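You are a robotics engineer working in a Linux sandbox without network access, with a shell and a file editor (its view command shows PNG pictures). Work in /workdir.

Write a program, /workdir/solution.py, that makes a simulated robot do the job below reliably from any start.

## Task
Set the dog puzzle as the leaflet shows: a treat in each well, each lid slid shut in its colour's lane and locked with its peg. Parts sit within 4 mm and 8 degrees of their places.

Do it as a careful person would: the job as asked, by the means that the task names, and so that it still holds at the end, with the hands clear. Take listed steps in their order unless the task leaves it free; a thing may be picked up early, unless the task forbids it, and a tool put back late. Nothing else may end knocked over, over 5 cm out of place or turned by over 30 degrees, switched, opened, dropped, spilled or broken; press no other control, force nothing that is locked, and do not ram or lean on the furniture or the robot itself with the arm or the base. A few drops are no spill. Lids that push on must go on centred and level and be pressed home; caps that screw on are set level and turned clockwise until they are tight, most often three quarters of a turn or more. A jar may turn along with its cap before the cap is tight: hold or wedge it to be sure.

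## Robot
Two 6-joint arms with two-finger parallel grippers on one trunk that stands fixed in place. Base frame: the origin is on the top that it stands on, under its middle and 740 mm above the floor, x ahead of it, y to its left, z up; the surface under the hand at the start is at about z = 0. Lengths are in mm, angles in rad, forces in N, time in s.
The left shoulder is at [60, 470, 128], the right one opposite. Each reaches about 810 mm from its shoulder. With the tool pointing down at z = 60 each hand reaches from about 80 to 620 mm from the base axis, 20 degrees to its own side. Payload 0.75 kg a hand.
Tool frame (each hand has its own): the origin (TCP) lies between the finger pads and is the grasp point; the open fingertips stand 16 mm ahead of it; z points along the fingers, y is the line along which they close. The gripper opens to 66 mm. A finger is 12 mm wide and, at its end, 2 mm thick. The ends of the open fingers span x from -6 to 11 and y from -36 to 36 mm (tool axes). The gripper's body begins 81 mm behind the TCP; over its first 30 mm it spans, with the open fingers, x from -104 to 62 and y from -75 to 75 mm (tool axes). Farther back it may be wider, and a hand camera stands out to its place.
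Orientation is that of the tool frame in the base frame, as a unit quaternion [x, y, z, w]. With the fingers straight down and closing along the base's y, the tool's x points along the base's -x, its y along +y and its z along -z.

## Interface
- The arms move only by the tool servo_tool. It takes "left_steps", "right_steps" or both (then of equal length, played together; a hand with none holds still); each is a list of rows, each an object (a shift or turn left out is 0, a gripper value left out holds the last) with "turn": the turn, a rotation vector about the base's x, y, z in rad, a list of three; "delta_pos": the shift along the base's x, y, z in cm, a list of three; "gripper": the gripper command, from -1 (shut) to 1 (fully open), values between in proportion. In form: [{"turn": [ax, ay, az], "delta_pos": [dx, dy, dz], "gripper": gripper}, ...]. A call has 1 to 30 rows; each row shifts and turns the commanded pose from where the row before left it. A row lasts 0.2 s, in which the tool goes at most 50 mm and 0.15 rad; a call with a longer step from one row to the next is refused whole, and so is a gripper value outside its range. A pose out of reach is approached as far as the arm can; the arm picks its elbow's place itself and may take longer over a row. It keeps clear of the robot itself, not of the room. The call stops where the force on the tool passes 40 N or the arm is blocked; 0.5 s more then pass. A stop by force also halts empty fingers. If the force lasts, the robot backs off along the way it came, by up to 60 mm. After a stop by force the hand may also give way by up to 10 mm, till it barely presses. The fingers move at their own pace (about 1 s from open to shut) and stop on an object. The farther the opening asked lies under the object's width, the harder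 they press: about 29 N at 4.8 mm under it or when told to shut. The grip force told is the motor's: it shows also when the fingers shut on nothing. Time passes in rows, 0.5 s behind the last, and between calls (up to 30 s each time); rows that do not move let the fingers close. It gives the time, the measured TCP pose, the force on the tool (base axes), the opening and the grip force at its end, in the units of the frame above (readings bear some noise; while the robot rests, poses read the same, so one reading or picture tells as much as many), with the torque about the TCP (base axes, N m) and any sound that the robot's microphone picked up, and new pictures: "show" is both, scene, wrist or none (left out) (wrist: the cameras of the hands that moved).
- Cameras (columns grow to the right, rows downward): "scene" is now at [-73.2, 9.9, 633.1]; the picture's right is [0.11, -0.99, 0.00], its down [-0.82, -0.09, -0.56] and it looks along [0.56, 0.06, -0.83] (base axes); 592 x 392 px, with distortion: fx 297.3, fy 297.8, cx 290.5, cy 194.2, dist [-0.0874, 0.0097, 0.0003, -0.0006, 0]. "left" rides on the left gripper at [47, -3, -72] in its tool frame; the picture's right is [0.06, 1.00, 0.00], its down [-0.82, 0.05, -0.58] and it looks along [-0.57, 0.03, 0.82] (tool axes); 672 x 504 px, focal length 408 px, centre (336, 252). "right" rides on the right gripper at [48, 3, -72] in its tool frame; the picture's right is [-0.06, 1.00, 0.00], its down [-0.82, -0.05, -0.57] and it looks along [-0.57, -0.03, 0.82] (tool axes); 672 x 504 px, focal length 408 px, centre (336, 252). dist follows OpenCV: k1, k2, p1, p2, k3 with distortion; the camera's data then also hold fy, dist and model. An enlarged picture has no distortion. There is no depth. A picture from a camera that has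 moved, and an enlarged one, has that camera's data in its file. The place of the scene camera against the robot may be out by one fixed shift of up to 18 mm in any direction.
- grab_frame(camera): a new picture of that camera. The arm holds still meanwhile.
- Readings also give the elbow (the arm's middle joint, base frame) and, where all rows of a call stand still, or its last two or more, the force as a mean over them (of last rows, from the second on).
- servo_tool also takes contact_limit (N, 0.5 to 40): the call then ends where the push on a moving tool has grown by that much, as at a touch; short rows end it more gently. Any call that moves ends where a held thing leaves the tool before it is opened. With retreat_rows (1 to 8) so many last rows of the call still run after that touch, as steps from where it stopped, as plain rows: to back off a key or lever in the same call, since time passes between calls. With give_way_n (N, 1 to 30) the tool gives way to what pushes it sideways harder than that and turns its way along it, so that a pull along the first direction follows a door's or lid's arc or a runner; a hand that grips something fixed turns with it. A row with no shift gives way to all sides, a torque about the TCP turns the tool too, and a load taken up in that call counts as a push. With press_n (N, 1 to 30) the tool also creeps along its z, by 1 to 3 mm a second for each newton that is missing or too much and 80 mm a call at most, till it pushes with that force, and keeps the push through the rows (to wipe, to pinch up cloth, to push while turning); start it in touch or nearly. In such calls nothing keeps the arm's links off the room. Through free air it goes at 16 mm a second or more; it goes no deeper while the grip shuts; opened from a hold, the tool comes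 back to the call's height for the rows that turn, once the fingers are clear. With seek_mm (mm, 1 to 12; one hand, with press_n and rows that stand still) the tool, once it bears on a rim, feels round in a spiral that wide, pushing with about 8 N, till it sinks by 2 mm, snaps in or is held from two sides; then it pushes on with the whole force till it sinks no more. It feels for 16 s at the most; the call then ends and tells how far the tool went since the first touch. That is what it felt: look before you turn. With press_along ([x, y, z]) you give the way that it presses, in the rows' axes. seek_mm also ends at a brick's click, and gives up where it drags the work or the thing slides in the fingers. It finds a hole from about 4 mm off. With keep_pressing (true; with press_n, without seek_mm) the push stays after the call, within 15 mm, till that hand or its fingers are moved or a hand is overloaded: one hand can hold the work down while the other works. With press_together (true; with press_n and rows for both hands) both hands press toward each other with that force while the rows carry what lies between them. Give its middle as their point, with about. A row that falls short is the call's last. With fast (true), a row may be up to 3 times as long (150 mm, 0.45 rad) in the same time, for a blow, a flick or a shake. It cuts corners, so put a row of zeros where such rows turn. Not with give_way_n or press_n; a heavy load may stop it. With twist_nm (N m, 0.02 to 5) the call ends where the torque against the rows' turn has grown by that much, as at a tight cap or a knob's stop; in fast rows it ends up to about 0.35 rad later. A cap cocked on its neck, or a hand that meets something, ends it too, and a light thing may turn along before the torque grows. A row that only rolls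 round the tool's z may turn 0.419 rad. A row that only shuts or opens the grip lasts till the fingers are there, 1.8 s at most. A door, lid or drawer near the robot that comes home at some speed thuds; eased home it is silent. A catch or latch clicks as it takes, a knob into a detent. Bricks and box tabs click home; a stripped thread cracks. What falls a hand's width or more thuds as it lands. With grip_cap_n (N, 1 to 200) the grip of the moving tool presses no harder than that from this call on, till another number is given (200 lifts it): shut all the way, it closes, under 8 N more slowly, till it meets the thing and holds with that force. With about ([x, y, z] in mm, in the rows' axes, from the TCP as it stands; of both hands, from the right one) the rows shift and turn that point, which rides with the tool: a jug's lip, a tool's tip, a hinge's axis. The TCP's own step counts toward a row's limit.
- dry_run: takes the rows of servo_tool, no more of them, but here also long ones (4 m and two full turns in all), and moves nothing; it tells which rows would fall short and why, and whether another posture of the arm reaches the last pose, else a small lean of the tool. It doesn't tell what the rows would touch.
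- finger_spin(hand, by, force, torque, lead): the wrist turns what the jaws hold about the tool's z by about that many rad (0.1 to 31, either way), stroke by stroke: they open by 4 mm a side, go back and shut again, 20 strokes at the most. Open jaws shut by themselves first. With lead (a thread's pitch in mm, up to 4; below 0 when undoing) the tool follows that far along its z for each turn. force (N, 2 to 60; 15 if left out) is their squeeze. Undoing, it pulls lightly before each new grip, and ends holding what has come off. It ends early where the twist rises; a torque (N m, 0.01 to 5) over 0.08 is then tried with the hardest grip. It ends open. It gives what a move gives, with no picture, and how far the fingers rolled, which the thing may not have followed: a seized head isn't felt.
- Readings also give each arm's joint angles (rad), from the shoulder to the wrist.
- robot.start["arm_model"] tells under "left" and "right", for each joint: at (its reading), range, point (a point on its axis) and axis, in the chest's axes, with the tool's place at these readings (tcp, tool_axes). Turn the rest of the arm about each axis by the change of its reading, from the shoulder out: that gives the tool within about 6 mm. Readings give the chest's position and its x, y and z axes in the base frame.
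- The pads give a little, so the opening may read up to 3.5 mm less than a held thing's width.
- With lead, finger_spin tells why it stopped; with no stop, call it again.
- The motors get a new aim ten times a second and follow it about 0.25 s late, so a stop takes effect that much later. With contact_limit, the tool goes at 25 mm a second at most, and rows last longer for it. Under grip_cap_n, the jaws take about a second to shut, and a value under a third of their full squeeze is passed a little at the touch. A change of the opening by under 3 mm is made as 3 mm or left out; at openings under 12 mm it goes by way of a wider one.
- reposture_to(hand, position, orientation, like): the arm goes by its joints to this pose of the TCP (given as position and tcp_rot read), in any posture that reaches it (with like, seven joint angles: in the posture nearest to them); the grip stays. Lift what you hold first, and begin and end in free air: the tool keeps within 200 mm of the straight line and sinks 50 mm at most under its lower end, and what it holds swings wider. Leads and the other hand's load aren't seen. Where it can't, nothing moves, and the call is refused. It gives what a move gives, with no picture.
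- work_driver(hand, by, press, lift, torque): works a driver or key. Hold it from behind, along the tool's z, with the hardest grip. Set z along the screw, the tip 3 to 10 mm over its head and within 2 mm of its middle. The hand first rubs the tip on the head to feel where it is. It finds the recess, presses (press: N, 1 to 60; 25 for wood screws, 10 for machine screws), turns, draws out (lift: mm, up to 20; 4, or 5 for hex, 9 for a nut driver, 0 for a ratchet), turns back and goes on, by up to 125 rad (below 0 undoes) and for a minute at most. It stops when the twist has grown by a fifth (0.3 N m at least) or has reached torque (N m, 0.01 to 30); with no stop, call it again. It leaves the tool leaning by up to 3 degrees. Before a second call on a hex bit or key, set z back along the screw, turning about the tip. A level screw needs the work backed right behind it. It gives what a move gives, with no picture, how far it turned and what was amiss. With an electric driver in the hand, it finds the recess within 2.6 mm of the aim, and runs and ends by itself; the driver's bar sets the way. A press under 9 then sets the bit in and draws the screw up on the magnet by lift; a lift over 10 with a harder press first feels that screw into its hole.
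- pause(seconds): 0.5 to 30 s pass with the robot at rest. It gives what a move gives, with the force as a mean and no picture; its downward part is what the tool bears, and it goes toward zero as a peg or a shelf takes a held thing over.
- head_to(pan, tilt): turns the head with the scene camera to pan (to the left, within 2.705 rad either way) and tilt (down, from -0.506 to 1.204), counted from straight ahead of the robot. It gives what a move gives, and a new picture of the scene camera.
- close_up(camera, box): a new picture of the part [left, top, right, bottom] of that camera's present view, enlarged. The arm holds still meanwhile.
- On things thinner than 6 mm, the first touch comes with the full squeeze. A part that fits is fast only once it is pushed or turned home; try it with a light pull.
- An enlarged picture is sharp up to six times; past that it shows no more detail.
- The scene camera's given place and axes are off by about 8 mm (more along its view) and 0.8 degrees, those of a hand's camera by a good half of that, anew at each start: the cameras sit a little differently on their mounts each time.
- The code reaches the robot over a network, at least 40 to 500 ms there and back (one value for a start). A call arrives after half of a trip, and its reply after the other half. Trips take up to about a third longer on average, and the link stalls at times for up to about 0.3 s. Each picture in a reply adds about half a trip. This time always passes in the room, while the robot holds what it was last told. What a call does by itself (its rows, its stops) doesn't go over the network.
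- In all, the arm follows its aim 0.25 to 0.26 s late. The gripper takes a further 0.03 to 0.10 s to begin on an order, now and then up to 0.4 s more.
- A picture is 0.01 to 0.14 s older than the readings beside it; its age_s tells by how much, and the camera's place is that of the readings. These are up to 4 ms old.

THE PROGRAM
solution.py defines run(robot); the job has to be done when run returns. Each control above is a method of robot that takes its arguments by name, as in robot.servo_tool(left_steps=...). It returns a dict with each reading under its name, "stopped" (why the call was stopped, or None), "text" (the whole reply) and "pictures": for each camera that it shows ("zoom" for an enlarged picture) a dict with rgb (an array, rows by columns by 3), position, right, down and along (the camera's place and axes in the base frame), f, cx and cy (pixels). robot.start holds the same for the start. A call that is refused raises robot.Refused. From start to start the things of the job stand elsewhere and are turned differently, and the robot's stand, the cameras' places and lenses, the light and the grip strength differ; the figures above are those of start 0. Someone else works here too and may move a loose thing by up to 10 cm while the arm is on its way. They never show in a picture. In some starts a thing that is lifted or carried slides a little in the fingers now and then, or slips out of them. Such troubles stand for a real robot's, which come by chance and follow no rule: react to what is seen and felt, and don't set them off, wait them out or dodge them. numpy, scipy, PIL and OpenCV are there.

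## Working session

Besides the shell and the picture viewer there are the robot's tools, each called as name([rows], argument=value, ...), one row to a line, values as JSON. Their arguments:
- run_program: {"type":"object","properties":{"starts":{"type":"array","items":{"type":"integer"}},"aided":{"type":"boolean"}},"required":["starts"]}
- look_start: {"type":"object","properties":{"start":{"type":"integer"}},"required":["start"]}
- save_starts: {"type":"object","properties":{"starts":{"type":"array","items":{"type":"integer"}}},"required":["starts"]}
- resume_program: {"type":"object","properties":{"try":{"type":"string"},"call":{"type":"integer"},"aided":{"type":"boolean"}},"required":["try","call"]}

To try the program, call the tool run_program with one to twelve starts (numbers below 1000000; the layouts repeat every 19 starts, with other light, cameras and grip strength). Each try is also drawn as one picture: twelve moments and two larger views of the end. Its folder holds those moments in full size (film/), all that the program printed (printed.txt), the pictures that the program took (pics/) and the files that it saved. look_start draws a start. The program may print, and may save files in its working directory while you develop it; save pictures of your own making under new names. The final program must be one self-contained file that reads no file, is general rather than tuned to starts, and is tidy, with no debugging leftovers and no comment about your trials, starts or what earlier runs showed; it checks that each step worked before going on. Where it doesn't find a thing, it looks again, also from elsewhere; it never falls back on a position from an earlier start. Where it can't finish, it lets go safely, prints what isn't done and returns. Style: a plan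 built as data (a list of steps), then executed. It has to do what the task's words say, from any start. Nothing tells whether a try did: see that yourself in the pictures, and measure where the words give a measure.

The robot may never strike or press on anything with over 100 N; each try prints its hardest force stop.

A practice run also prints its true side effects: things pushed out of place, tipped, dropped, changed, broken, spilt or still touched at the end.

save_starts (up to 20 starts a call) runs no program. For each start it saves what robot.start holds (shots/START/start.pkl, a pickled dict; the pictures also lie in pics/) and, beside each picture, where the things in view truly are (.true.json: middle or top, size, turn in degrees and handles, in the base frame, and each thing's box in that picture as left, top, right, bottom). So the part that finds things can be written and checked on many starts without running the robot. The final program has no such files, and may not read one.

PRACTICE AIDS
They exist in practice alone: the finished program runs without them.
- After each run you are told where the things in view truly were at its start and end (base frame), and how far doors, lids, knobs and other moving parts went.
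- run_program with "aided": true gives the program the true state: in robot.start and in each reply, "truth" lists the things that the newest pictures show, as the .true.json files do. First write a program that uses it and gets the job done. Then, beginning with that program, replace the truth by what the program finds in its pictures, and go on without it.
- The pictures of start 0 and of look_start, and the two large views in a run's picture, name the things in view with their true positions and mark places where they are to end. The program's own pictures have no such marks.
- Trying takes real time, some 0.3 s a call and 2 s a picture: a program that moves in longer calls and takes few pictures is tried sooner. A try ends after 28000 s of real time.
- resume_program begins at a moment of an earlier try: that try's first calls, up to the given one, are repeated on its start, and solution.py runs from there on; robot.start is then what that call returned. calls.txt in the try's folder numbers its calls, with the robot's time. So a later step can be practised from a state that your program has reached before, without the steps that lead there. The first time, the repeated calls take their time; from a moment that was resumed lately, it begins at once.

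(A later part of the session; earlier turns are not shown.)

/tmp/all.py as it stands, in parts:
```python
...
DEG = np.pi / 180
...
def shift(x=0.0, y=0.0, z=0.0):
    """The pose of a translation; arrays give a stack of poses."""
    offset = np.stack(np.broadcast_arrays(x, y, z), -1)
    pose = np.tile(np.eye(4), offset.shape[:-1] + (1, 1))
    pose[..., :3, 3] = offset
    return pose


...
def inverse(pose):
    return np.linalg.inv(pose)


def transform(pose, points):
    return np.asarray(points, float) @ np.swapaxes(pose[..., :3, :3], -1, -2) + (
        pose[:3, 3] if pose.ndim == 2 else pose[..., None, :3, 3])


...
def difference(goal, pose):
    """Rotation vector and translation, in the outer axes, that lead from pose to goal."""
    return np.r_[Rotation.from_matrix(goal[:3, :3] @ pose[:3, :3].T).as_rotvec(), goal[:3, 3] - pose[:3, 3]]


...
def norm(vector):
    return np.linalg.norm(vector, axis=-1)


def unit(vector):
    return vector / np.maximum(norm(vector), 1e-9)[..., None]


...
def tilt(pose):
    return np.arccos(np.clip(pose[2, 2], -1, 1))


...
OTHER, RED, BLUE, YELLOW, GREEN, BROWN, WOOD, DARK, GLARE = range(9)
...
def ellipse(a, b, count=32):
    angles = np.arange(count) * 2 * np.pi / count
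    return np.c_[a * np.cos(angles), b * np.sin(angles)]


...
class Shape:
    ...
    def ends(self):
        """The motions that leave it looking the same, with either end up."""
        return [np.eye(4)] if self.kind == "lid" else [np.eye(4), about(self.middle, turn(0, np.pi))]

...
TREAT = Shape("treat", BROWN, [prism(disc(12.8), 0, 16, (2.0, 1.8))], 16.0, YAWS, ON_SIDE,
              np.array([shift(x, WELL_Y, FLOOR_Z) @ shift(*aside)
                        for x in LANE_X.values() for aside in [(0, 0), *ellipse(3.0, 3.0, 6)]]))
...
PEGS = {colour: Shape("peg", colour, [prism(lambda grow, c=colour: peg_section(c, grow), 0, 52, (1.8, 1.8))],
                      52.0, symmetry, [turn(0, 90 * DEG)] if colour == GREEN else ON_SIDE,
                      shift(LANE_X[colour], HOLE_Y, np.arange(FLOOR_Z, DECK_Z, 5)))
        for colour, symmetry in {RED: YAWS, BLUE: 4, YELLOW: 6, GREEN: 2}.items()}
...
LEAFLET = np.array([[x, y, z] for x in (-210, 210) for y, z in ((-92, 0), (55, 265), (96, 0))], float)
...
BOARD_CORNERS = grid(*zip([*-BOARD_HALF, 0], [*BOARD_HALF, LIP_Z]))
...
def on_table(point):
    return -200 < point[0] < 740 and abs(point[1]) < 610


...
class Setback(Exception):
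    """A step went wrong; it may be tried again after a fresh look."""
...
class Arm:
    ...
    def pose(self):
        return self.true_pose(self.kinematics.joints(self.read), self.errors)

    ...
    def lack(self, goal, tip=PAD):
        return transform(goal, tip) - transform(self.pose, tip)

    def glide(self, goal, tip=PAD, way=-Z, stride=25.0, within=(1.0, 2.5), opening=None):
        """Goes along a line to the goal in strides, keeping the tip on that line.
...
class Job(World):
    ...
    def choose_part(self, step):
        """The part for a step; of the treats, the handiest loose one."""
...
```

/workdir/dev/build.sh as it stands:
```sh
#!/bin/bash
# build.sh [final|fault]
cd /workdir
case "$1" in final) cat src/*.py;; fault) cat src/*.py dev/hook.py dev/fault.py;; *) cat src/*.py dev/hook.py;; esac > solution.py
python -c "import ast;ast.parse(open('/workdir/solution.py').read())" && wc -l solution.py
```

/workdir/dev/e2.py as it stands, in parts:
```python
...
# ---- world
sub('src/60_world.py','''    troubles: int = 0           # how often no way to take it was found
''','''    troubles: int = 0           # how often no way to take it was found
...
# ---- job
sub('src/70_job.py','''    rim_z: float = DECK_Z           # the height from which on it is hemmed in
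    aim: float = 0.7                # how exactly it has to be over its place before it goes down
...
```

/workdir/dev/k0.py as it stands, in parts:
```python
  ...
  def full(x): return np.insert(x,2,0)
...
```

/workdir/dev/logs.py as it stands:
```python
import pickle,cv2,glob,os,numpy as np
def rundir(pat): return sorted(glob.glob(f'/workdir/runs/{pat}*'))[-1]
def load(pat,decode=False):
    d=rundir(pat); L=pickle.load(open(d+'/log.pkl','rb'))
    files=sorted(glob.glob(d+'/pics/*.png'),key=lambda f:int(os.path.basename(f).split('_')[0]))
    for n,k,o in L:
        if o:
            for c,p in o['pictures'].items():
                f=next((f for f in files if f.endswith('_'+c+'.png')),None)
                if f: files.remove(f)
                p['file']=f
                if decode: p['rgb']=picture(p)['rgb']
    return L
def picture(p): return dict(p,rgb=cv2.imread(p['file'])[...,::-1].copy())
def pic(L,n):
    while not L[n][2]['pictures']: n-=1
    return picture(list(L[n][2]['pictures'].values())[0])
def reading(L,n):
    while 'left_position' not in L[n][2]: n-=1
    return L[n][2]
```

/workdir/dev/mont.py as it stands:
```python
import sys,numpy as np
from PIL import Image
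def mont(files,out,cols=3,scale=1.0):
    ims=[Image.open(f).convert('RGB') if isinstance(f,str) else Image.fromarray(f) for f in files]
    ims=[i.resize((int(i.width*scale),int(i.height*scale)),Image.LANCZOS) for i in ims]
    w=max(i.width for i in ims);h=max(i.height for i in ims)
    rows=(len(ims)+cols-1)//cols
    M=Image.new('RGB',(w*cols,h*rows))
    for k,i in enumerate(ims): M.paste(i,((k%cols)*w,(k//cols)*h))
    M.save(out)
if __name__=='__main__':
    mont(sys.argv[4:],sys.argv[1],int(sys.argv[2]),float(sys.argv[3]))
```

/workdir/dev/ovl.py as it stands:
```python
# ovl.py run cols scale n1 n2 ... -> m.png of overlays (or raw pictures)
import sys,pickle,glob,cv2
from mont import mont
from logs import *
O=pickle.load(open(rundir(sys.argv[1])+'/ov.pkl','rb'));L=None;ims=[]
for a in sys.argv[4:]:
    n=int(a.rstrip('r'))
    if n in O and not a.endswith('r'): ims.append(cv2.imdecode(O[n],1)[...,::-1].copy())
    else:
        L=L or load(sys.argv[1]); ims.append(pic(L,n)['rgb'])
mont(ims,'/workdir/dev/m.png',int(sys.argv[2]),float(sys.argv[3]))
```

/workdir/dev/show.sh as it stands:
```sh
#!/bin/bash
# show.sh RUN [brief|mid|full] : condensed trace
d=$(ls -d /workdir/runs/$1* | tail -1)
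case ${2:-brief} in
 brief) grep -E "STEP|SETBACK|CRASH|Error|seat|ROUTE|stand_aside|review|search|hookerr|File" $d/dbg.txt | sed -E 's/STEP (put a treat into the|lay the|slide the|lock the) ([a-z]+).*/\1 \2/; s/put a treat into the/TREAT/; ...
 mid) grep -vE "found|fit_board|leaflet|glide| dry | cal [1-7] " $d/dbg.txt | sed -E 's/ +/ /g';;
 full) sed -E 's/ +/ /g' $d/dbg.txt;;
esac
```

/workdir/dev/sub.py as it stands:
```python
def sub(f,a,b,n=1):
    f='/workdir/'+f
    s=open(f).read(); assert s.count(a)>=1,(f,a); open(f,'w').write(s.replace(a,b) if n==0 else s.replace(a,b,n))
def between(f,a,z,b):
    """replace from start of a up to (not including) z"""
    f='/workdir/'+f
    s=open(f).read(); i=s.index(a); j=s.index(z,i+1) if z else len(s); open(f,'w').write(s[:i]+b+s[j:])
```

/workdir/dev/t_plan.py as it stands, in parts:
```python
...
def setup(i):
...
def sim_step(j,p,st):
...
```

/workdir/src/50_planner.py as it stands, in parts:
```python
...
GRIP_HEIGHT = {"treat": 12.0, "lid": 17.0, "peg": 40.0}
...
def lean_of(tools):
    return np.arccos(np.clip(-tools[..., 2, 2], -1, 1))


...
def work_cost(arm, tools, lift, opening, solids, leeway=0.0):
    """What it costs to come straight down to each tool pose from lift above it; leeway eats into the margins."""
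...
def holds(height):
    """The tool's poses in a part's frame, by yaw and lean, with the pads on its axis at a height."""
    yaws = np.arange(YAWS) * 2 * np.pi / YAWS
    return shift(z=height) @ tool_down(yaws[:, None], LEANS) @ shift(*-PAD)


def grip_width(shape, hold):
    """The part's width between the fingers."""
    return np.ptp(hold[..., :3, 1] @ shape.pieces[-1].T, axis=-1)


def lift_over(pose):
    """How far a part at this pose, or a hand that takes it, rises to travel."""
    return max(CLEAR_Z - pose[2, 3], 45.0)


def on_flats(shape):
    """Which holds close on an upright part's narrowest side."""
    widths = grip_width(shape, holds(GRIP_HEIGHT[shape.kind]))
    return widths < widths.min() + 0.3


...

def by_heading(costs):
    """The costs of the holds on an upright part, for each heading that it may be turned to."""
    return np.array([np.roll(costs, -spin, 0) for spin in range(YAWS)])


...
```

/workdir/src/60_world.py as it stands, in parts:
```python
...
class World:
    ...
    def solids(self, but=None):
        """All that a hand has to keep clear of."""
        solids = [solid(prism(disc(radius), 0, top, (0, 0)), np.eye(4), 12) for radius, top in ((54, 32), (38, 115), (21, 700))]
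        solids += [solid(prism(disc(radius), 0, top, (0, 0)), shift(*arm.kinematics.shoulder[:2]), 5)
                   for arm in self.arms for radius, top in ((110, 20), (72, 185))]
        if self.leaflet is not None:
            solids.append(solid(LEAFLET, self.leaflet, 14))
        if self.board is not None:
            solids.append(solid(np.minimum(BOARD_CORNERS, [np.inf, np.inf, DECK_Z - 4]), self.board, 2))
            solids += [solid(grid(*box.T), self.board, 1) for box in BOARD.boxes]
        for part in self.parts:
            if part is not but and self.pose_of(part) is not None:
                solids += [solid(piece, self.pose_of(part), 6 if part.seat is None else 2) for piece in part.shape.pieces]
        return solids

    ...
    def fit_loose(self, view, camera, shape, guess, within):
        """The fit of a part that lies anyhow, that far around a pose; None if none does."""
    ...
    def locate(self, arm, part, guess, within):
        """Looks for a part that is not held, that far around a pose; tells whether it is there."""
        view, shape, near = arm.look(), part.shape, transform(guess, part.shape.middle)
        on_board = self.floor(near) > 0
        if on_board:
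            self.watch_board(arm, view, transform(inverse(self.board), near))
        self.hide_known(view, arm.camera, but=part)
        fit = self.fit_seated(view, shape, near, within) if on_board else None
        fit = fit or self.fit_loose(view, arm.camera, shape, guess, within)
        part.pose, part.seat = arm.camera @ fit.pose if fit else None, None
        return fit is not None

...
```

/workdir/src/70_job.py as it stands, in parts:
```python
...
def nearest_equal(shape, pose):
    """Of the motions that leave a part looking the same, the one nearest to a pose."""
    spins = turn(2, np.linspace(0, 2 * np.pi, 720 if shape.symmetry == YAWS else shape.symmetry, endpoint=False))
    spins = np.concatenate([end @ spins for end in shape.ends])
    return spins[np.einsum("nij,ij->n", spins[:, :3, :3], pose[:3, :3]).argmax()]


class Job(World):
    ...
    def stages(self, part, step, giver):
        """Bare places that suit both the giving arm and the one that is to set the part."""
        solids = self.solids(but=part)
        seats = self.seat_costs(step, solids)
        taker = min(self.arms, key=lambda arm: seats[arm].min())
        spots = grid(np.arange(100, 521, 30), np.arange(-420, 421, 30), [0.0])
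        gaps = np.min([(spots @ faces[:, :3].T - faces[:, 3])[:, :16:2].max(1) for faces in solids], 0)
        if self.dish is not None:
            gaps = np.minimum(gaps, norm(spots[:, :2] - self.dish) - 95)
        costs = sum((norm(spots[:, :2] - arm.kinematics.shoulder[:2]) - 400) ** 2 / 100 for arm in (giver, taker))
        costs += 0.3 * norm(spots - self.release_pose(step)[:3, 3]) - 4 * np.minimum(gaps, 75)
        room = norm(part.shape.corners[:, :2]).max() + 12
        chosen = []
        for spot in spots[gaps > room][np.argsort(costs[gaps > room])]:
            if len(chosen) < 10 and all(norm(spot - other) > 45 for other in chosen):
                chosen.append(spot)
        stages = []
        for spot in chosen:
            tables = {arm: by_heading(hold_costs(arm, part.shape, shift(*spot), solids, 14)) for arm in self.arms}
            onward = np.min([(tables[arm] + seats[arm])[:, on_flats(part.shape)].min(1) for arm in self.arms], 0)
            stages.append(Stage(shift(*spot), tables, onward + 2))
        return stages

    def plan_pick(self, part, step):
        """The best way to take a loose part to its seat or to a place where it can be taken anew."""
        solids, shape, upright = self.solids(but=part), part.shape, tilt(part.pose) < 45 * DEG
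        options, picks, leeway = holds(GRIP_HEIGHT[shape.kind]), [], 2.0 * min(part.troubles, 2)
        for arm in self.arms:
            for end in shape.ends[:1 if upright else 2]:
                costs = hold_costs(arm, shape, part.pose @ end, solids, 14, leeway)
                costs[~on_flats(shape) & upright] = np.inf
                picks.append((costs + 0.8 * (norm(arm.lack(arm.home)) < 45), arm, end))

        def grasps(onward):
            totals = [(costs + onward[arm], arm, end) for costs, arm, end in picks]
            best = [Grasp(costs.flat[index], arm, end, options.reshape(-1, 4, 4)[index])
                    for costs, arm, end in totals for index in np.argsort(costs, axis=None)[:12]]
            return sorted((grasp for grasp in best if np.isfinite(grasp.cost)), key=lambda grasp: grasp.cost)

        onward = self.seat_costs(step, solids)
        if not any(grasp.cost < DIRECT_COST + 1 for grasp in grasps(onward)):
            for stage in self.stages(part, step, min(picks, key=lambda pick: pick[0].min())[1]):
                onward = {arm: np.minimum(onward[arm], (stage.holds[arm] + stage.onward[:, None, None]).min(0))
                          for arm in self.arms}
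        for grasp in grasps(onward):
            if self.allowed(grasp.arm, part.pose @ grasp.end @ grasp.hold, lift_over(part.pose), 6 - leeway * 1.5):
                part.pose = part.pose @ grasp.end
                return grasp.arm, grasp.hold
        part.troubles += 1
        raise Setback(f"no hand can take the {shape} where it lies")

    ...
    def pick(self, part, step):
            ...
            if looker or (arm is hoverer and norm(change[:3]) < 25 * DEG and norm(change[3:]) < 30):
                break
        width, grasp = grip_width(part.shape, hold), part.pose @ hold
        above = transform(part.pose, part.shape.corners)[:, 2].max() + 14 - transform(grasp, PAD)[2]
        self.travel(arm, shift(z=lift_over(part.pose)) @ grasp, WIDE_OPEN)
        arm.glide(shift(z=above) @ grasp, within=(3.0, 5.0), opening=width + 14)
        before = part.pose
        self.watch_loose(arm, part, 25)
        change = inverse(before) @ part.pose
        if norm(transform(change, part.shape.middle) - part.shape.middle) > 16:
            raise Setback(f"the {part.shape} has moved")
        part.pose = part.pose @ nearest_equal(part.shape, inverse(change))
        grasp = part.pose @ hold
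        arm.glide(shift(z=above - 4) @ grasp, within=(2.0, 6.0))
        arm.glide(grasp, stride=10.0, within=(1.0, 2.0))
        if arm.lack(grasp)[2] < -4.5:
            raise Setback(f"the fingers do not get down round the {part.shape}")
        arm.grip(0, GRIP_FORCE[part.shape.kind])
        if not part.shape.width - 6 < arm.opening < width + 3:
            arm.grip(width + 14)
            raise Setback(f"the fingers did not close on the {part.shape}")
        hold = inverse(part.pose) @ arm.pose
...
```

```bash
cd /workdir/dev; cat > ed.py <<'EOF'
from sub import *
W='src/60_world.py'; J='src/70_job.py'; P='src/50_planner.py'
between(P,'def on_flats(shape):','def by_heading','''def grip_costs(shape):
    """What each hold on an upright part costs: its narrowest side is best, and an oval also takes one on its ends."""
    widths = grip_width(shape, holds(GRIP_HEIGHT[shape.kind]))
    on_ends = (widths > widths.max() - 0.3) & (shape is PEGS[GREEN])
    return np.select([widths < widths.min() + 0.3, on_ends], [0.0, 3.0], np.inf)


def hold_costs(arm, shape, pose, solids, spare, leeway=0.0):
    """The cost of each hold on a part at pose, with the fingers wider than the part by spare."""
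    options = holds(GRIP_HEIGHT[shape.kind])
    tools, widths = pose @ options, grip_width(shape, options).round()
    costs = grip_costs(shape) if tilt(pose) < 45 * DEG else np.zeros(widths.shape)
    costs[(np.abs(tools[..., 2, 1]) > 0.2) | (lean_of(tools) > 65 * DEG)] = np.inf
    for width in np.unique(widths[np.isfinite(costs)]):
        usable = np.isfinite(costs) & (widths == width)
        costs[usable] += work_cost(arm, tools[usable], lift_over(pose), width + spare, solids, leeway)
    return costs


''')
sub(J,"np.min([(tables[arm] + seats[arm])[:, on_flats(part.shape)].min(1) for arm in self.arms], 0)","np.min([(tables[arm] + seats[arm]).min((1, 2)) for arm in self.arms], 0)")
sub(J,"                costs[~on_flats(shape) & upright] = np.inf\n","")
sub(J,"np.argsort(costs, axis=None)[:12]","np.argsort(costs, axis=None)[:40]")
sub(W,"((110, 20), (72, 185))","((110, 20), (78, 185))")
sub(W,'''        fit = fit or self.fit_loose(view, arm.camera, shape, guess, within)
''','''        if not fit or (fit.merit < 0.7 and shape is not TREAT):
            loose = self.fit_loose(view, arm.camera, shape, guess, within)
            fit = loose if loose and (not fit or loose.merit > fit.merit + 0.2) else fit
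''')
between(J,"        change = inverse(before) @ part.pose\n","        grasp = part.pose @ hold\n        arm.glide(shift(z=above - 4)",'''        part.pose = part.pose @ nearest_equal(part.shape, inverse(part.pose) @ before)
        change = difference(part.pose @ shift(*part.shape.middle), before @ shift(*part.shape.middle))
        if norm(change[:3]) > 25 * DEG or norm(change[3:]) > 16:
            raise Setback(f"the {part.shape} lies differently now")
''')
EOF
python ed.py; cat t_plan.py
```

```text
from lib import *
import pickle,json,time
def setup(i):
    st=pickle.load(open(f'../shots/{i}/start.pkl','rb'));tr=json.load(open(glob.glob(f'../shots/{i}/pics/*scene.true.json')[0]))
    tr={'truth':list(tr.values())[-1] if isinstance(tr,dict) else tr}
    class R:
        start=st
        class Refused(Exception): pass
        def dry_run(**k): return {'text':''}
    j=Job(R,make_plan());j.park=lambda but=None:0;j.board=truth_pose(find(tr,'board'));t=find(tr,'leaflet');j.leaflet=truth_pose(t) if t else None
    for n,sh in NAMES.items():
        for p,t in zip([p for p in j.parts if p.shape is sh],[t for t in tr['truth'] if n in t['name']]): p.pose=truth_pose(t)
    j.dish=np.array(find(tr,'dish')['centre'][:2]);return j
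def sim_step(j,p,st):
    s=''
    for k in range(4):
        arm,hold=j.plan_pick(p,st); lean=lean_of(p.pose@hold)
        p.arm,p.hold,p.pose=arm,hold,None; arm.reply=dict(arm.reply,**{arm.side+'_gripper_width':grip_width(p.shape,hold)-1})
        goals=j.release_pose(st)@turn(2,np.arange(st.shape.symmetry)*2*np.pi/st.shape.symmetry)
        costs=j.costs_as_held(p,goals)+j.care_cost(arm,goals@hold)
        s+=f"{arm.side[0]}{lean/DEG:.0f}"
        if costs.min()<DIRECT_COST or costs.min()<j.best_stage(p,st)[0]:
            p.arm=None; return s+'/%.1f'%costs.min()
        c,p.pose=j.best_stage(p,st); p.arm=None
        if p.pose is None: return s+'NOROOM'
        s+='>'
    return s+'LOOP'
if __name__=='__main__':
  for i in (map(int,sys.argv[1:]) if sys.argv[1:] else range(19)):
    j=setup(i);s=f'{i}:';t0=time.time()
    for st in j.plan:
        if st.action=='slide_lid':
            [p for p in j.parts if p.shape is st.shape][0].seat=st.place;continue
        ps=[p for p in j.parts if p.shape is st.shape and p.seat is None and p.pose is not None]
        if not ps: s+=' ?';continue
        p=j.choose_part(st)
        try: s+=' '+sim_step(j,p,st)
        except Setback as e: s+=' FAIL'
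        p.seat=st.place;p.pose=None;p.arm=None
    print(s,'%.0fs'%(time.time()-t0),flush=True)
```

```bash
cd /workdir/dev; cat > ed.py <<'EOF'
from sub import *
W='src/60_world.py'; J='src/70_job.py'; P='src/50_planner.py'
between(P,"    tools, widths = pose @ options, grip_width(shape, options).round()","def by_heading",'''    tools, openings = pose @ options, np.ceil(grip_width(shape, options) / 2) * 2 + spare
    usable = (np.abs(tools[..., 2, 1]) < 0.2) & (lean_of(tools) < 65 * DEG)
    costs = np.full(usable.shape, np.inf)
    for opening in np.unique(openings[usable]):
        alike = usable & (openings == opening)
        costs[alike] = work_cost(arm, tools[alike], lift_over(pose), opening, solids, leeway)
    return costs


''')
sub(P,"np.ceil(grip_width(shape, options) / 2) * 2 + spare","grip_width(shape, options).round() + spare")
sub(J,"            onward = np.min([(tables[arm] + seats[arm]).min((1, 2)) for arm in self.arms], 0)","            onward = np.min([tables[arm] + seats[arm] + grip_costs(part.shape) for arm in self.arms], (0, 2, 3))")
sub(J,'''                picks.append((costs + 0.8 * (norm(arm.lack(arm.home)) < 45), arm, end))''','''                costs += (grip_costs(shape) if upright else 0) + 0.8 * (norm(arm.lack(arm.home)) < 45)
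                picks.append((costs, arm, end))''')
EOF
python ed.py; (python t_plan.py 0 1 2 3 4 5 6 7 8 9 > /tmp/a.txt 2>&1 &  python t_plan.py 10 11 12 13 14 15 16 17 18 > /tmp/b.txt 2>&1; wait); cat /tmp/a.txt /tmp/b.txt
```

```text
0: r0>l10/4.6 r10/4.4 r0/2.3 r0/2.3 l0/0.5 l10/2.0 r0/0.5 r20/2.4 l10/0.9 l20/2.9 r0/0.4 l0>r0/0.6 15s
1: r0>l0/2.3 r0>l0/2.3 r0>l0/2.2 r10/5.6 l10/0.8 l0/0.5 l0/0.4 l0/0.5 r0>l0/0.6 l0/0.4 r30/3.2 l10/1.5 20s
2: r0/5.0 r0/4.6 r0/6.2 r0>l10/3.5 l0/0.5 l10/1.2 l10/0.9 l20/2.1 r0/0.6 l0/0.5 r0/0.5 l20/3.4 11s
3: r0>l0/2.3 r0>l0/2.3 r20/5.9 r0/3.0 l0/0.5 l0/0.5 l0/0.8 l20/2.4 l20/1.8 l0/0.4 r10/1.7 r0/0.6 13s
4: r0>l0/2.3 r0>l0/2.3 r0>l0/2.8 r0>l20/6.0 l0/0.5 l0/0.6 l10/2.3 l30/4.0 r10/1.0 l0/0.4 r20/1.9 l30/5.4 25s
5: r0>l10/3.3 r10/3.3 r0/2.2 r0/2.3 l10/1.8 l0/0.5 l10/0.9 l20/3.0 r20/2.6 l0/0.4 r0/0.4 l30/3.9 8s
6: r0>l0/2.3 r10/4.6 r0/2.3 r0/2.3 l0/0.5 l0/0.5 l10/1.0 l30/3.9 l10/0.9 l0/0.4 r0/0.4 l0>r0/0.6 14s
7: r0>l20/5.9 r0>l0/2.7 r0>l0/2.2 r0>l0/2.3 l10/0.9 l0/0.5 l10/1.6 l10/1.0 r10>l10/1.3 l0/0.4 r30/4.4 l20/2.3 27s
8: r0/2.3 r0/2.3 r0/3.5 r20/7.0 l30/3.4 l30/3.5 r30/3.6 r30/4.1 r0/0.6 l20/3.8 r0/0.5 l0>r20/2.2 11s
9: r0/2.3 r0/2.3 r0/2.2 r0/2.3 l0>r10/1.0 l20>r0/0.5 l20>r0/0.5 r20/2.1 r10/1.1 r30/4.2 r0/0.4 l0>r0/0.6 21s
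10: r0>l0/2.3 r10/3.7 r0/2.2 r0/2.3 l0/0.5 l0/0.5 l20/1.7 r10/0.8 r20/2.6 l0/1.2 r0/0.4 l20>r0/0.6 16s
11: r0>l0/2.7 r10/5.5 r0/2.3 r0/2.3 l0/0.5 l10/0.8 l30/3.7 r20/2.3 r20/3.3 l10/2.5 r0/0.4 r0/0.6 8s
12: r0/2.3 r0/3.0 r0/2.5 r20/5.2 r20/1.8 l10/0.9 l0/0.4 l0/0.5 r0/0.5 l0/0.4 r10/1.1 l0/0.6 3s
13: r0/2.3 r0/2.3 r0/2.3 r10/4.5 r20/2.3 l30/3.5 l0>r10/0.8 l10>r10/0.8 r0/0.6 r10/1.4 r0/0.4 l0>r10/1.0 23s
14: r0>l0/2.3 r10/3.8 r0/2.2 r0/2.3 l0/0.5 l0/0.9 l20/1.7 l0>r0/0.5 r20/3.4 l10/1.1 r10/0.9 l0>r0/0.6 20s
15: r0/2.4 r0/2.9 r20/5.7 r0>l0/2.3 l0>r0/0.4 r20/1.9 l10/1.5 l0/0.6 r0/0.6 r10/1.8 r30/4.0 l0/0.6 15s
16: r0/2.4 r10/3.2 r0>l0/2.2 r0>l0/2.3 l20/3.6 l10/2.2 l0/0.5 l0/0.5 r0/0.6 l10/1.5 l20/2.1 l0/0.6 13s
17: r0/2.4 r10/4.6 r0>l0/2.8 r0>l20/6.0 l10/0.9 l10/1.1 l20/2.1 l30/4.3 r0/0.6 l10/0.9 r10/1.7 l0>r30/5.5 22s
18: r0/2.6 r10/5.4 r0>l10/3.3 r0>l10/3.5 l0/0.5 l0/0.5 l0/0.5 l0/0.5 r0/0.6 l0/0.4 r20/1.9 l0/0.6 12s
```

```bash
cd /workdir/dev; cat > t_mc.py <<'EOF'
from t_plan import *
def foot(j,but):
    P=[(transform(p.pose,p.shape.corners)[:,:2]) for p in j.parts if p is not but and p.shape is not TREAT]
    if but!='board': P.append(transform(j.board,BOARD_CORNERS)[:,:2])
    if j.leaflet is not None: P.append(transform(j.leaflet,LEAFLET)[:,:2])
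    P.append(j.dish+ellipse(70,70)); P.append(ellipse(60,60)); P+=[a.kinematics.shoulder[:2]+ellipse(110,110) for a in j.arms]
    return [cv2.convexHull(p.astype(np.float32)) for p in P]
def free(pts,F,m):
    c=pts.mean(0); h=cv2.convexHull((pts+unit(pts-c)*m).astype(np.float32))
    return all(cv2.intersectConvexConvex(h,f)[0]<=0 for f in F) and all(on_table(p) for p in pts)
rng=np.random.default_rng(int(sys.argv[1]))
for rep in range(3):
  for i in range(19):
    j=setup(i); s=f'{i}:'; mode=rep%3
    if mode==0:
        for _ in range(30):
            a=rng.uniform(0,6.28); B=shift(*rng.uniform(50,100)*np.array([np.cos(a),np.sin(a)]))@j.board
            if free(transform(B,BOARD_CORNERS)[:,:2],foot(j,'board'),5): j.board=B; s+='B%s'%B[:2,3].round(); break
    else:
        for p in j.parts[4:]:
            for _ in range(30):
                a=rng.uniform(0,6.28); B=shift(*rng.uniform(50,100)*np.array([np.cos(a),np.sin(a)]))@p.pose
                if free(transform(B,p.shape.corners)[:,:2],foot(j,p),15): p.pose=B; break
    for st in j.plan:
        if st.action=='slide_lid':
            [p for p in j.parts if p.shape is st.shape][0].seat=st.place;continue
        ps=[p for p in j.parts if p.shape is st.shape and p.seat is None and p.pose is not None]
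        if not ps: continue
        p=j.choose_part(st); at=p.pose[:2,3].round()
        for k in range(3):
            try: r=sim_step(j,p,st); break
            except Setback as e: r='FAIL'
        if k or 'NOROOM' in r or 'LOOP' in r: s+=f' [{p.shape} {st.lane} {at} k{k} {r} d{min(norm(at-a.kinematics.shoulder[:2]) for a in j.arms):.0f}]'
        p.seat=st.place;p.pose=None;p.arm=None
    print(s,flush=True)
EOF
nohup python t_mc.py 1 > /tmp/mc1.txt 2>&1 &
./build.sh fault
```

```text
2041 solution.py
```

run_program(starts=[58,40,42], aided=true)

```text
start 58: the program ran to its end; ended at 1136 s after 738 calls; force stops 0; side effects: none; picture: runs/018_start58/film.png
truly, at the start (base frame, mm): dog puzzle board middle [325.0, 127.0, 21.0], turned -89.0 degrees; dog treat middle [333.0, -144.0, 12.0], turned -59.0 degrees; red sliding lid middle [207.0, 349.0, 16.0], turned 61.0 degrees; round peg middle [148.0, -213.0, 26.0], turned 40.0 degrees; dog treat middle [364.0, -196.0, 12.0], turned -59.0 degrees; blue sliding lid middle [384.0, 376.0, 16.0], turned -124.0 degrees; square peg middle [311.0, 399.0, 26.0], turned 78.0 degrees; dog treat middle [385.0, -113.0, 12.0], turned -59.0 degrees; yellow sliding lid middle [133.0, 172.0, 16.0], turned 20.0 degrees; six-sided peg middle [436.0, -288.0, 26.0], turned 102.0 degrees; dog treat middle [415.0, -165.0, 12.0], turned -59.0 degrees; green sliding lid middle [439.0, 488.0, 16.0], turned -81.0 degrees; oval peg middle [217.0, 528.0, 26.0], turned 107.0 degrees; treat dish middle [374.0, -155.0, 4.0], turned -59.0 degrees; leaflet middle [569.0, 204.0, 133.0], turned -96.0 degrees
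truly, at the end (base frame, mm): dog puzzle board middle [324.0, 128.0, 21.0], turned -89.0 degrees; red sliding lid middle [372.0, 241.0, 46.0], turned -89.0 degrees; round peg middle [321.0, 240.0, 36.0], turned 180.0 degrees; blue sliding lid middle [373.0, 166.0, 46.0], turned -89.0 degrees; square peg middle [322.0, 165.0, 36.0], turned 1.0 degrees; yellow sliding lid middle [375.0, 92.0, 46.0], turned -89.0 degrees; six-sided peg middle [324.0, 90.0, 36.0], turned -89.0 degrees; green sliding lid middle [377.0, 16.0, 46.0], turned -89.0 degrees; oval peg middle [326.0, 16.0, 36.0], turned -89.0 degrees; leaflet middle [569.0, 204.0, 133.0], turned -96.0 degrees; treat dish middle [374.0, -155.0, 4.0], turned -59.0 degrees
While trying to put a treat into the red lane's well: practice drop.
While trying to put a treat into the blue lane's well: practice drop.
While trying to lay the blue lid into its lane: practice drop.
While trying to lock the red lid with its peg: practice drop.
While trying to lock the green lid with its peg: the green peg is not where it was.
The puzzle is set.

start 40: the program ran to its end; ended at 1265 s after 699 calls; force stops 0; side effects: none; picture: runs/018_start40/film.png
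truly, at the start (base frame, mm): dog puzzle board middle [251.0, -2.0, 21.0], turned -15.0 degrees; dog treat middle [377.0, -257.0, 12.0], turned -97.0 degrees; red sliding lid middle [303.0, 280.0, 16.0], turned -100.0 degrees; round peg middle [160.0, -174.0, 26.0], turned 167.0 degrees; dog treat middle [370.0, -317.0, 12.0], turned -97.0 degrees; blue sliding lid middle [568.0, 229.0, 16.0], turned -64.0 degrees; square peg middle [334.0, 350.0, 26.0], turned -115.0 degrees; dog treat middle [437.0, -264.0, 12.0], turned -97.0 degrees; yellow sliding lid middle [137.0, 274.0, 16.0], turned -4.0 degrees; six-sided peg middle [298.0, -176.0, 26.0], turned -93.0 degrees; dog treat middle [430.0, -324.0, 12.0], turned -97.0 degrees; green sliding lid middle [375.0, 186.0, 16.0], turned 24.0 degrees; oval peg middle [444.0, 243.0, 26.0], turned -144.0 degrees; treat dish middle [403.0, -291.0, 4.0], turned -97.0 degrees; leaflet middle [637.0, -56.0, 133.0], turned -100.0 degrees
truly, at the end (base frame, mm): dog puzzle board middle [251.0, -2.0, 21.0], turned -15.0 degrees; red sliding lid middle [155.0, 75.0, 46.0], turned 165.0 degrees; round peg middle [142.0, 25.0, 36.0], turned 78.0 degrees; blue sliding lid middle [228.0, 56.0, 46.0], turned -15.0 degrees; square peg middle [214.0, 6.0, 36.0], turned 76.0 degrees; yellow sliding lid middle [301.0, 37.0, 46.0], turned 165.0 degrees; six-sided peg middle [287.0, -13.0, 36.0], turned -135.0 degrees; green sliding lid middle [373.0, 18.0, 46.0], turned -15.0 degrees; oval peg middle [359.0, -32.0, 36.0], turned 165.0 degrees; treat dish middle [403.0, -291.0, 4.0], turned -97.0 degrees
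While trying to put a treat into the red lane's well: practice drop.
While trying to put a treat into the yellow lane's well: practice drop.
While trying to put a treat into the green lane's well: the dog treat is not where it was.
While trying to lay the red lid into its lane: practice drop.
While trying to lock the red lid with its peg: practice drop.
While trying to lock the blue lid with its peg: practice drop.
While trying to lock the yellow lid with its peg: practice drop.
The puzzle is set.

start 42: the program ran to its end; ended at 1474 s after 881 calls; force stops 0; side effects: none; picture: runs/018_start42/film.png
truly, at the start (base frame, mm): dog puzzle board middle [354.0, 22.0, 21.0], turned -15.0 degrees; dog treat middle [285.0, -238.0, 12.0], turned -86.0 degrees; red sliding lid middle [412.0, 428.0, 16.0], turned -179.0 degrees; round peg middle [439.0, -208.0, 26.0], turned -114.0 degrees; dog treat middle [290.0, -298.0, 12.0], turned -86.0 degrees; blue sliding lid middle [322.0, 263.0, 16.0], turned -164.0 degrees; square peg middle [242.0, 414.0, 26.0], turned 80.0 degrees; dog treat middle [345.0, -233.0, 12.0], turned -86.0 degrees; yellow sliding lid middle [302.0, 397.0, 16.0], turned -5.0 degrees; six-sided peg middle [47.0, -108.0, 26.0], turned -42.0 degrees; dog treat middle [349.0, -293.0, 12.0], turned -86.0 degrees; green sliding lid middle [487.0, 266.0, 16.0], turned 137.0 degrees; oval peg middle [258.0, 242.0, 26.0], turned -169.0 degrees; treat dish middle [317.0, -266.0, 4.0], turned -86.0 degrees; leaflet middle [660.0, 152.0, 133.0], turned -91.0 degrees
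truly, at the end (base frame, mm): dog puzzle board middle [354.0, 22.0, 21.0], turned -15.0 degrees; red sliding lid middle [260.0, 100.0, 46.0], turned -15.0 degrees; round peg middle [245.0, 51.0, 36.0], turned 55.0 degrees; blue sliding lid middle [331.0, 81.0, 46.0], turned -15.0 degrees; square peg middle [318.0, 31.0, 36.0], turned -15.0 degrees; yellow sliding lid middle [404.0, 60.0, 46.0], turned -15.0 degrees; six-sided peg middle [390.0, 11.0, 36.0], turned -16.0 degrees; green sliding lid middle [477.0, 41.0, 46.0], turned -15.0 degrees; oval peg middle [462.0, -8.0, 36.0], turned -15.0 degrees; treat dish middle [317.0, -266.0, 4.0], turned -86.0 degrees
While trying to put a treat into the red lane's well: practice drop.
While trying to put a treat into the red lane's well: practice drop.
While trying to lay the red lid into its lane: practice drop.
While trying to lay the green lid into its lane: practice drop.
While trying to lock the red lid with its peg: practice drop.
While trying to lock the blue lid with its peg: practice drop.
While trying to lock the blue lid with its peg: the blue peg is not where it was.
While trying to lock the yellow lid with its peg: practice drop.
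The puzzle is set.
```

```bash
cd /workdir/dev; cat /tmp/mc1.txt | grep "\[.* k" | cut -c1-330; wc -l /tmp/mc1.txt; python rep.py 018 | grep -v "practice drop\|weak  board" | cut -c1-170
```

```text
57 /tmp/mc1.txt
== 018_start40 treats [0.6, 1.5, 40.9, 40.9, 40.9, 40.9, 40.9, 40.9, 1.7, 0.7, 0.7] cals 8 chi 21.3 maxF 21
   42 SETBACK FAULT drop dog treat (378 -252 107)
   123 SETBACK FAULT drop dog treat (312 24 107)
   227 SETBACK insert the dog treat is not where it was
   251 SETBACK FAULT drop red lid (306 277 105)
   469 SETBACK FAULT drop red peg (158 -174 90)
   535 SETBACK FAULT drop blue peg (213 8 66)
   579 SETBACK FAULT drop yellow peg (298 -173 105)
== 018_start42 treats [1.4, 0.8, 1.6, 1.2] cals 8 chi 14.4 maxF 19
   81 heard: thud
   82 SETBACK FAULT drop dog treat (194 54 114)
   103 SETBACK FAULT drop dog treat (169 53 104)
   361 SETBACK FAULT drop red lid (241 34 88)
   513 SETBACK FAULT drop green lid (490 267 91)
   589 heard: thud
   590 SETBACK FAULT drop red peg (404 -109 145)
   680 heard: thud
   681 SETBACK FAULT drop blue peg (297 358 161)
   693 SETBACK set_part the blue peg is not where it was
   778 SETBACK FAULT drop yellow peg (78 -116 142)
== 018_start58 treats [1.3, 0.9, 0.8, 2.9] cals 8 chi 28.4 maxF 17
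   45 SETBACK FAULT drop dog treat (164 1 110)
   133 SETBACK FAULT drop dog treat (378 161 64)
   350 SETBACK FAULT drop blue lid (397 376 104)
   563 SETBACK FAULT drop red peg (322 239 112)
   656 SETBACK set_part the green peg is not where it was
```

```bash
cd /workdir/dev; ./show.sh 018_start40 mid | awk '$1>=123 && $1<=240' | grep -v " board \|plan\|grip" | cut -c1-150; echo; ./show.sh 018_start58 full | awk '$1>=648 && $1<=700' | grep -v " board \|glide\|fit_b" | cut -c1-170 | head -30; echo;  ./show.sh 018_start42 full | awk '$1>=680 && $1<=712' | grep -v " board \|glide\|fit_b" | cut -c1-170 | head -24
```

```text
 123 266 SETBACK FAULT drop dog treat (312 24 107)
 123 266 SETBACK insert practice drop
 123 266 recover
 129 280 STEP put a treat into the yellow lane's well
 132 291 part 81/101 83/100 seat (101.7 9.5 37.0) h14.3 t2.9 true(100.0 9.2 28.0)
 136 306 part 0/79 82/143 seat (96.3 5.0 48.7) h83.8 t78.8 true(100.0 9.2 28.0)
 138 314 part 0/87 83/139 seat (102.4 11.8 39.8) h14.5 t7.1 true(100.0 9.2 28.0)
 140 322 part 0/47 108/129 seat (98.1 9.1 35.6) h15.6 t12.9 true(100.0 9.2 28.0)
 142 326 part 0/84 124/139 seat (97.7 9.2 35.3) h16.3 t12.3 true(100.0 9.2 28.0)
 145 330 part 146/160 147/160 seat (98.0 8.7 33.7) h18.9 t15.0 true(100.0 9.2 28.0)
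 152 340 load 50/106 90/108 pad (-0.1 -0.2 13.3) lean -5.5 side 0.3 (352.3 -22.1 77.2) h5.7 t10.4 err(-0.7 -2.1 1.2)-1.3
 152 340 insert
 154 344 load 80/108 85/108 pad (0.2 -0.3 12.8) lean -5.7 side 0.3 (304.8 33.8 91.0) h30.4 t1.3 err(-0.2 -0.2 -0.0)-0.6
 159 350 load 99/108 97/108 pad (0.3 -0.5 12.4) lean -5.8 side 0.3 (298.3 33.8 49.1) h30.1 t0.0 err(-0.7 -0.2 0.1)-0.9
 168 362 part 66/128 66/128 seat (36.8 47.5 10.0) h0.9 t0.0 true(35.8 47.9 10.0)
 168 362 STEP put a treat into the green lane's well
 171 374 part 103/103 103/103 (429.8 -323.9 3.9) h0.2 t0.0 err(-0.2 0.1 -0.1)7.2
 176 382 part 134/144 135/144 (430.9 -323.1 4.3) h-0.1 t0.0 err(0.9 0.9 0.3)6.9
 182 391 load 103/103 103/103 pad (-0.1 -1.1 11.9) lean 0.8 side -0.1 (432.7 -321.7 81.1) h0.5 t0.9 err(1.7 1.3 -0.9)7.5
 182 391 stand_aside
 184 401 load 99/103 99/103 pad (-0.0 -0.9 11.7) lean 1.1 side -0.1 (106.8 -88.7 86.5) h0.1 t1.8 err(-0.2 0.3 -0.5)-6.9
 195 418 STEP put a treat into the green lane's well
 201 435 part 111/123 110/123 (100.0 -88.4 1.0) h-0.6 t0.0 err(-1.0 1.6 1.0)6.4
 207 442 part 150/160 150/160 (99.7 -88.4 0.8) h0.7 t0.0 err(-1.3 1.6 0.8)-7.3
 213 451 load 102/103 102/103 pad (-0.1 1.0 11.1) lean -9.7 side 0.4 (99.1 -93.3 77.0) h-1.0 t0.4 err(-0.9 0.7 -1.0)7.0
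 213 451 insert
 215 456 load 84/104 85/104 pad (-0.1 1.1 11.3) lean -9.3 side 0.5 (368.0 13.4 88.7) h74.4 t2.7 err(-0.0 -0.6 -0.3)6.4
 220 462 load 100/104 99/105 pad (-0.1 0.8 11.1) lean -9.0 side 0.5 (370.9 14.9 47.7) h75.1 t0.8 err(-1.1 -0.1 -0.3)7.1
 227 472 part 49/115 58/114 None
 227 472 SETBACK insert the dog treat is not where it was
 227 472 recover
 234 490 STEP put a treat into the green lane's well
 236 496 part 17/37 36/59 seat (111.8 48.9 10.0) h0.2 t0.0 true(112.2 48.7 10.0)
 236 496 search dog treat (371.4 17.4 10.0) h-14.5 t0.1 err(-0.6 1.4 -0.0)-4.5
 238 498 part 46/85 48/84 seat (112.2 49.2 10.0) h1.3 t0.0 true(112.2 48.7 10.0)
 238 498 STEP lay the red lid into its lane
 240 504 part 144/149 143/149 (303.0 280.5 -0.8) h80.2 t0.0 err(0.0 0.5 -0.8)0.2

 650 1045 grip 29.0 -> 29.0 0.0
 653 1048 part 72/75 seat (38.1 -0.8 10.0) h-0.2 t0.3 true(38.0 -0.7 10.0)
 653 1048 STEP lock the green lid with its peg
 653 1048 plan right lean -10 span 347
 656 1056 part 0/105 None
 656 1056 SETBACK set_part the green peg is not where it was
 656 1056 recover
 660 1061 leaflet (580 204)
 660 1061 found green peg (224.8 524.9 0.0) h75.0 t0.0 err(7.8 -3.1 0.0)-32.0
 660 1061 STEP lock the green lid with its peg
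 661 1061 dry left hand would fall short: row 9 (row 9: the arm would meet the robot's body; short by 18.0 mm and 0.0 rad; no clear posture reaches the last pose from her
 662 1061 dry left hand would fall short: row 7 (row 7: the arm would meet the robot's body; short by 10.0 mm and 0.0 rad; no clear posture reaches the last pose from her
 663 1061 dry left hand would fall short: row 9 (row 9: the arm would meet the robot's body; short by 9.0 mm and 0.0 rad; no clear posture reaches the last pose from here
 664 1061 dry left hand would fall short: row 7 (row 7: the arm would meet the robot's body; short by 18.0 mm and 0.0 rad; no clear posture reaches the last pose from her
 665 1061 dry left hand would fall short: row 9 (row 9: the arm would meet the robot's body; short by 22.0 mm and 0.0 rad; no clear posture reaches the last pose from her
 666 1061 dry every row is in reach
 666 1061 plan left lean 20 span 249
 668 1066 part 95/96 95/96 (224.9 526.1 -1.1) h107.2 t0.1 err(7.9 -1.9 -1.1)0.2
 669 1066 dry left hand would fall short: row 8, 9 (row 8: the arm would meet the robot's body; short by 9.0 mm and 0.0 rad; no clear posture reaches the last pose from h
 670 1066 dry left hand would fall short: row 7 (row 7: the arm would meet the robot's body; short by 25.0 mm and 0.017 rad; no clear posture reaches the last pose from h
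 671 1066 dry left hand would fall short: row 5, 6 (row 5: the arm would meet the robot's body; short by 12.0 mm and 0.0 rad; no clear posture reaches the last pose from 
 672 1066 dry left hand would fall short: row 8 (row 8: the arm would meet the robot's body; short by 22.0 mm and 0.0 rad; no clear posture reaches the last pose from her
 673 1066 dry left hand would fall short: row 9, 10 (row 9: the arm would meet the robot's body; short by 9.0 mm and 0.0 rad; no clear posture reaches the last pose from 
 674 1066 dry left hand would fall short: row 8, 9 (row 8: the arm would meet the robot's body; short by 3.0 mm and 0.0 rad; no clear posture reaches the last pose from h
 675 1066 dry left hand would fall short: row 7 (row 7: the arm would meet the robot's body; short by 15.0 mm and 0.0 rad; no clear posture reaches the last pose from her
 676 1066 dry left hand would fall short: row 5, 6 (row 5: the arm would meet the robot's body; short by 8.0 mm and 0.0 rad; no clear posture reaches the last pose from h
 677 1066 dry left hand would fall short: row 4, 5 (row 4: the arm would meet the robot's body; short by 15.0 mm and 0.0 rad; no clear posture reaches the last pose from 
 678 1066 dry every row is in reach
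 678 1066 plan left lean 10 span 244
 680 1070 part 107/109 107/109 (225.6 525.5 -0.8) h107.1 t0.2 err(8.6 -2.5 -0.8)0.1

 681 1159 SETBACK FAULT drop blue peg (297 358 161)
 681 1159 SETBACK insert practice drop
 681 1159 recover
 682 1160 grip 0.0 -> 0.0 19.2
 686 1165 leaflet (664 156)
 686 1165 found blue peg (350.6 387.2 11.0) h165.0 t90.0 err(28.6 -4.8 11.0)0.0
 686 1165 found yellow peg (51.3 -112.0 0.0) h45.0 t0.0 err(4.3 -4.0 0.0)27.0
 686 1165 found green peg (258.0 240.2 0.0) h30.0 t0.0 err(0.0 -1.8 0.0)19.0
 686 1165 STEP lock the blue lid with its peg
 686 1165 plan left lean -50 span 430
 688 1171 part 156/160 156/160 (299.1 398.1 12.2) h-15.0 t90.0 err(-22.9 6.1 12.2)-0.0
 688 1171 plan left lean -50 span 430
 693 1177 part 0/160 None
 693 1177 SETBACK set_part the blue peg is not where it was
 693 1177 recover
 698 1186 leaflet (664 156)
 698 1186 found blue peg (446.5 410.0 11.0) h165.0 t90.0 err(27.5 -5.0 11.0)1.0
 698 1186 found yellow peg (51.3 -112.0 0.0) h45.0 t0.0 err(4.3 -4.0 0.0)27.0
 698 1186 found green peg (258.0 240.2 0.0) h30.0 t0.0 err(0.0 -1.8 0.0)19.0
 698 1186 STEP lock the blue lid with its peg
 698 1186 plan left lean -60 span 491
 700 1192 part 160/160 160/160 (395.8 422.1 12.4) h-15.7 t90.0 err(-23.2 7.1 12.4)0.3
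 700 1192 plan left lean -60 span 491
 705 1198 part 158/160 158/160 (395.7 422.1 12.2) h-15.7 t89.9 err(-23.3 7.1 12.2)0.3
```

```bash
cd /workdir/dev; ./show.sh 018_start58 full | grep "found green peg" | head; ./show.sh 018_start58 full | awk '$1>=680' | grep -v " board \|fit_b\|would fall" | cut -c1-200 | head -24; python ovl.py 018_start58 2 1.0 656r 680; python - <<'EOF'
from logs import *
import cv2
L=load('018_start58')
n=[i for i,(a,k,o) in enumerate(L) if a=='head_to' and 560<i<600][-1]
im=cv2.imread(list(L[n][2]['pictures'].values())[0]['file']); m=cv2.imread('m.png')
im=cv2.resize(im,None,fx=m.shape[1]/im.shape[1]*.75,fy=m.shape[1]/im.shape[1]*.75); import numpy as np
cv2.imwrite('m.png',np.vstack([m,np.pad(im,((0,0),(0,m.shape[1]-im.shape[1]),(0,0)))]))
EOF
```

```text
 28 70 found green peg (405.0 -564.7 0.0) h150.0 t0.0 err(188.0 -1092.7 0.0)43.0
 50 114 found green peg (405.0 -564.7 0.0) h150.0 t0.0 err(188.0 -1092.7 0.0)43.0
 139 264 found green peg (405.1 -564.7 0.0) h150.0 t0.0 err(188.1 -1092.7 0.0)43.0
 355 583 found green peg (405.0 -564.7 0.0) h150.0 t0.0 err(188.0 -1092.7 0.0)43.0
 572 928 found green peg (405.0 -564.7 0.0) h150.0 t0.0 err(188.0 -1092.7 0.0)43.0
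 660 1061 found green peg (224.8 524.9 0.0) h75.0 t0.0 err(7.8 -3.1 0.0)-32.0
 680 1070 part 107/109 107/109 (225.6 525.5 -0.8) h107.1 t0.2 err(8.6 -2.5 -0.8)0.1
 690 1070 dry every row is in reach
 690 1070 plan left lean 10 span 244
 694 1076 glide (0.2 0.0 -53.7) (2.9 1.4 -27.0 4.4) (-0.2 0.0 -9.1 3.2) (0.2 0.0 -1.3 2.2) z65 F(0 0 2)
 695 1076 part 154/160 154/160 (225.1 525.8 -0.0) h107.0 t0.3 err(8.1 -2.2 -0.0)0.0
 695 1076 glide (-0.4 0.3 -4.6) z62 F(0 0 2)
 698 1080 glide (-0.4 0.3 -26.6) (-0.8 0.4 -16.3 4.5) (0.7 0.6 -7.0 3.1) (-0.1 -0.3 -0.4 3.1) z40 F(2 -1 3)
 699 1081 grip 0.0 -> 29.6 23.5
 701 1084 load 109/110 109/110 pad (0.1 0.4 39.5) lean 10.3 side 0.7 (226.9 527.7 81.4) h106.2 t1.6 err(8.9 -2.3 0.4)-0.8
 701 1084 insert
 704 1094 load 108/110 107/110 pad (0.1 0.4 39.6) lean 10.2 side 0.7 (335.4 19.1 77.9) h-88.1 t2.3 err(5.4 -1.9 -0.1)-0.1
 705 1095 glide (-3.4 -6.2 -3.0) (1.9 -1.7 1.1 1.4) z75 F(8 -13 1)
 708 1098 glide (1.9 -1.7 -25.9) (-0.3 -0.8 -11.0 2.4) (-0.7 -0.2 -5.3 3.2) (0.7 0.4 0.2 2.8) z48 F(2 0 3)
 709 1098 load 113/113 114/114 pad (-0.0 -0.2 41.0) lean 10.8 side 0.2 (331.6 12.0 46.3) h-88.7 t1.1 err(6.6 -3.0 1.3)-0.7
 711 1101 glide (0.6 0.8 -11.8) (0.6 -1.3 -3.5 3.2) (0.2 0.6 1.3 2.9) z34 F(1 -1 3)
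 714 1104 glide (0.2 0.6 -13.2) (0.3 0.7 -8.9 3.2) (0.4 -0.5 -4.7 1.2) (0.4 -0.3 0.4 2.5) z20 F(1 -2 2)
 716 1107 glide (0.0 0.0 -8.8) (-0.2 0.0 -3.7 3.0) (-0.1 0.0 0.2 6.1) z52 F(1 -2 6)
 717 1108 grip 36.6 -> 36.6 0.1
 720 1110 part 80/84 seat (112.5 -1.2 9.7) h-0.3 t0.2 true(112.0 0.0 10.0)
 720 1110 review
 722 1113 part 54/65 seat (-112.2 50.2 30.5) h0.3 t0.1 true(-112.1 50.0 30.0)
 724 1115 part 52/64 seat (-37.4 50.1 30.5) h0.3 t0.1 true(-37.1 49.7 30.0)
 726 1117 part 23/34 49/60 seat (37.5 50.2 30.3) h0.1 t0.1 true(36.9 50.4 30.0)
 728 1119 part 55/59 seat (112.5 50.1 30.5) h0.2 t0.1 true(112.9 51.0 30.0)
```

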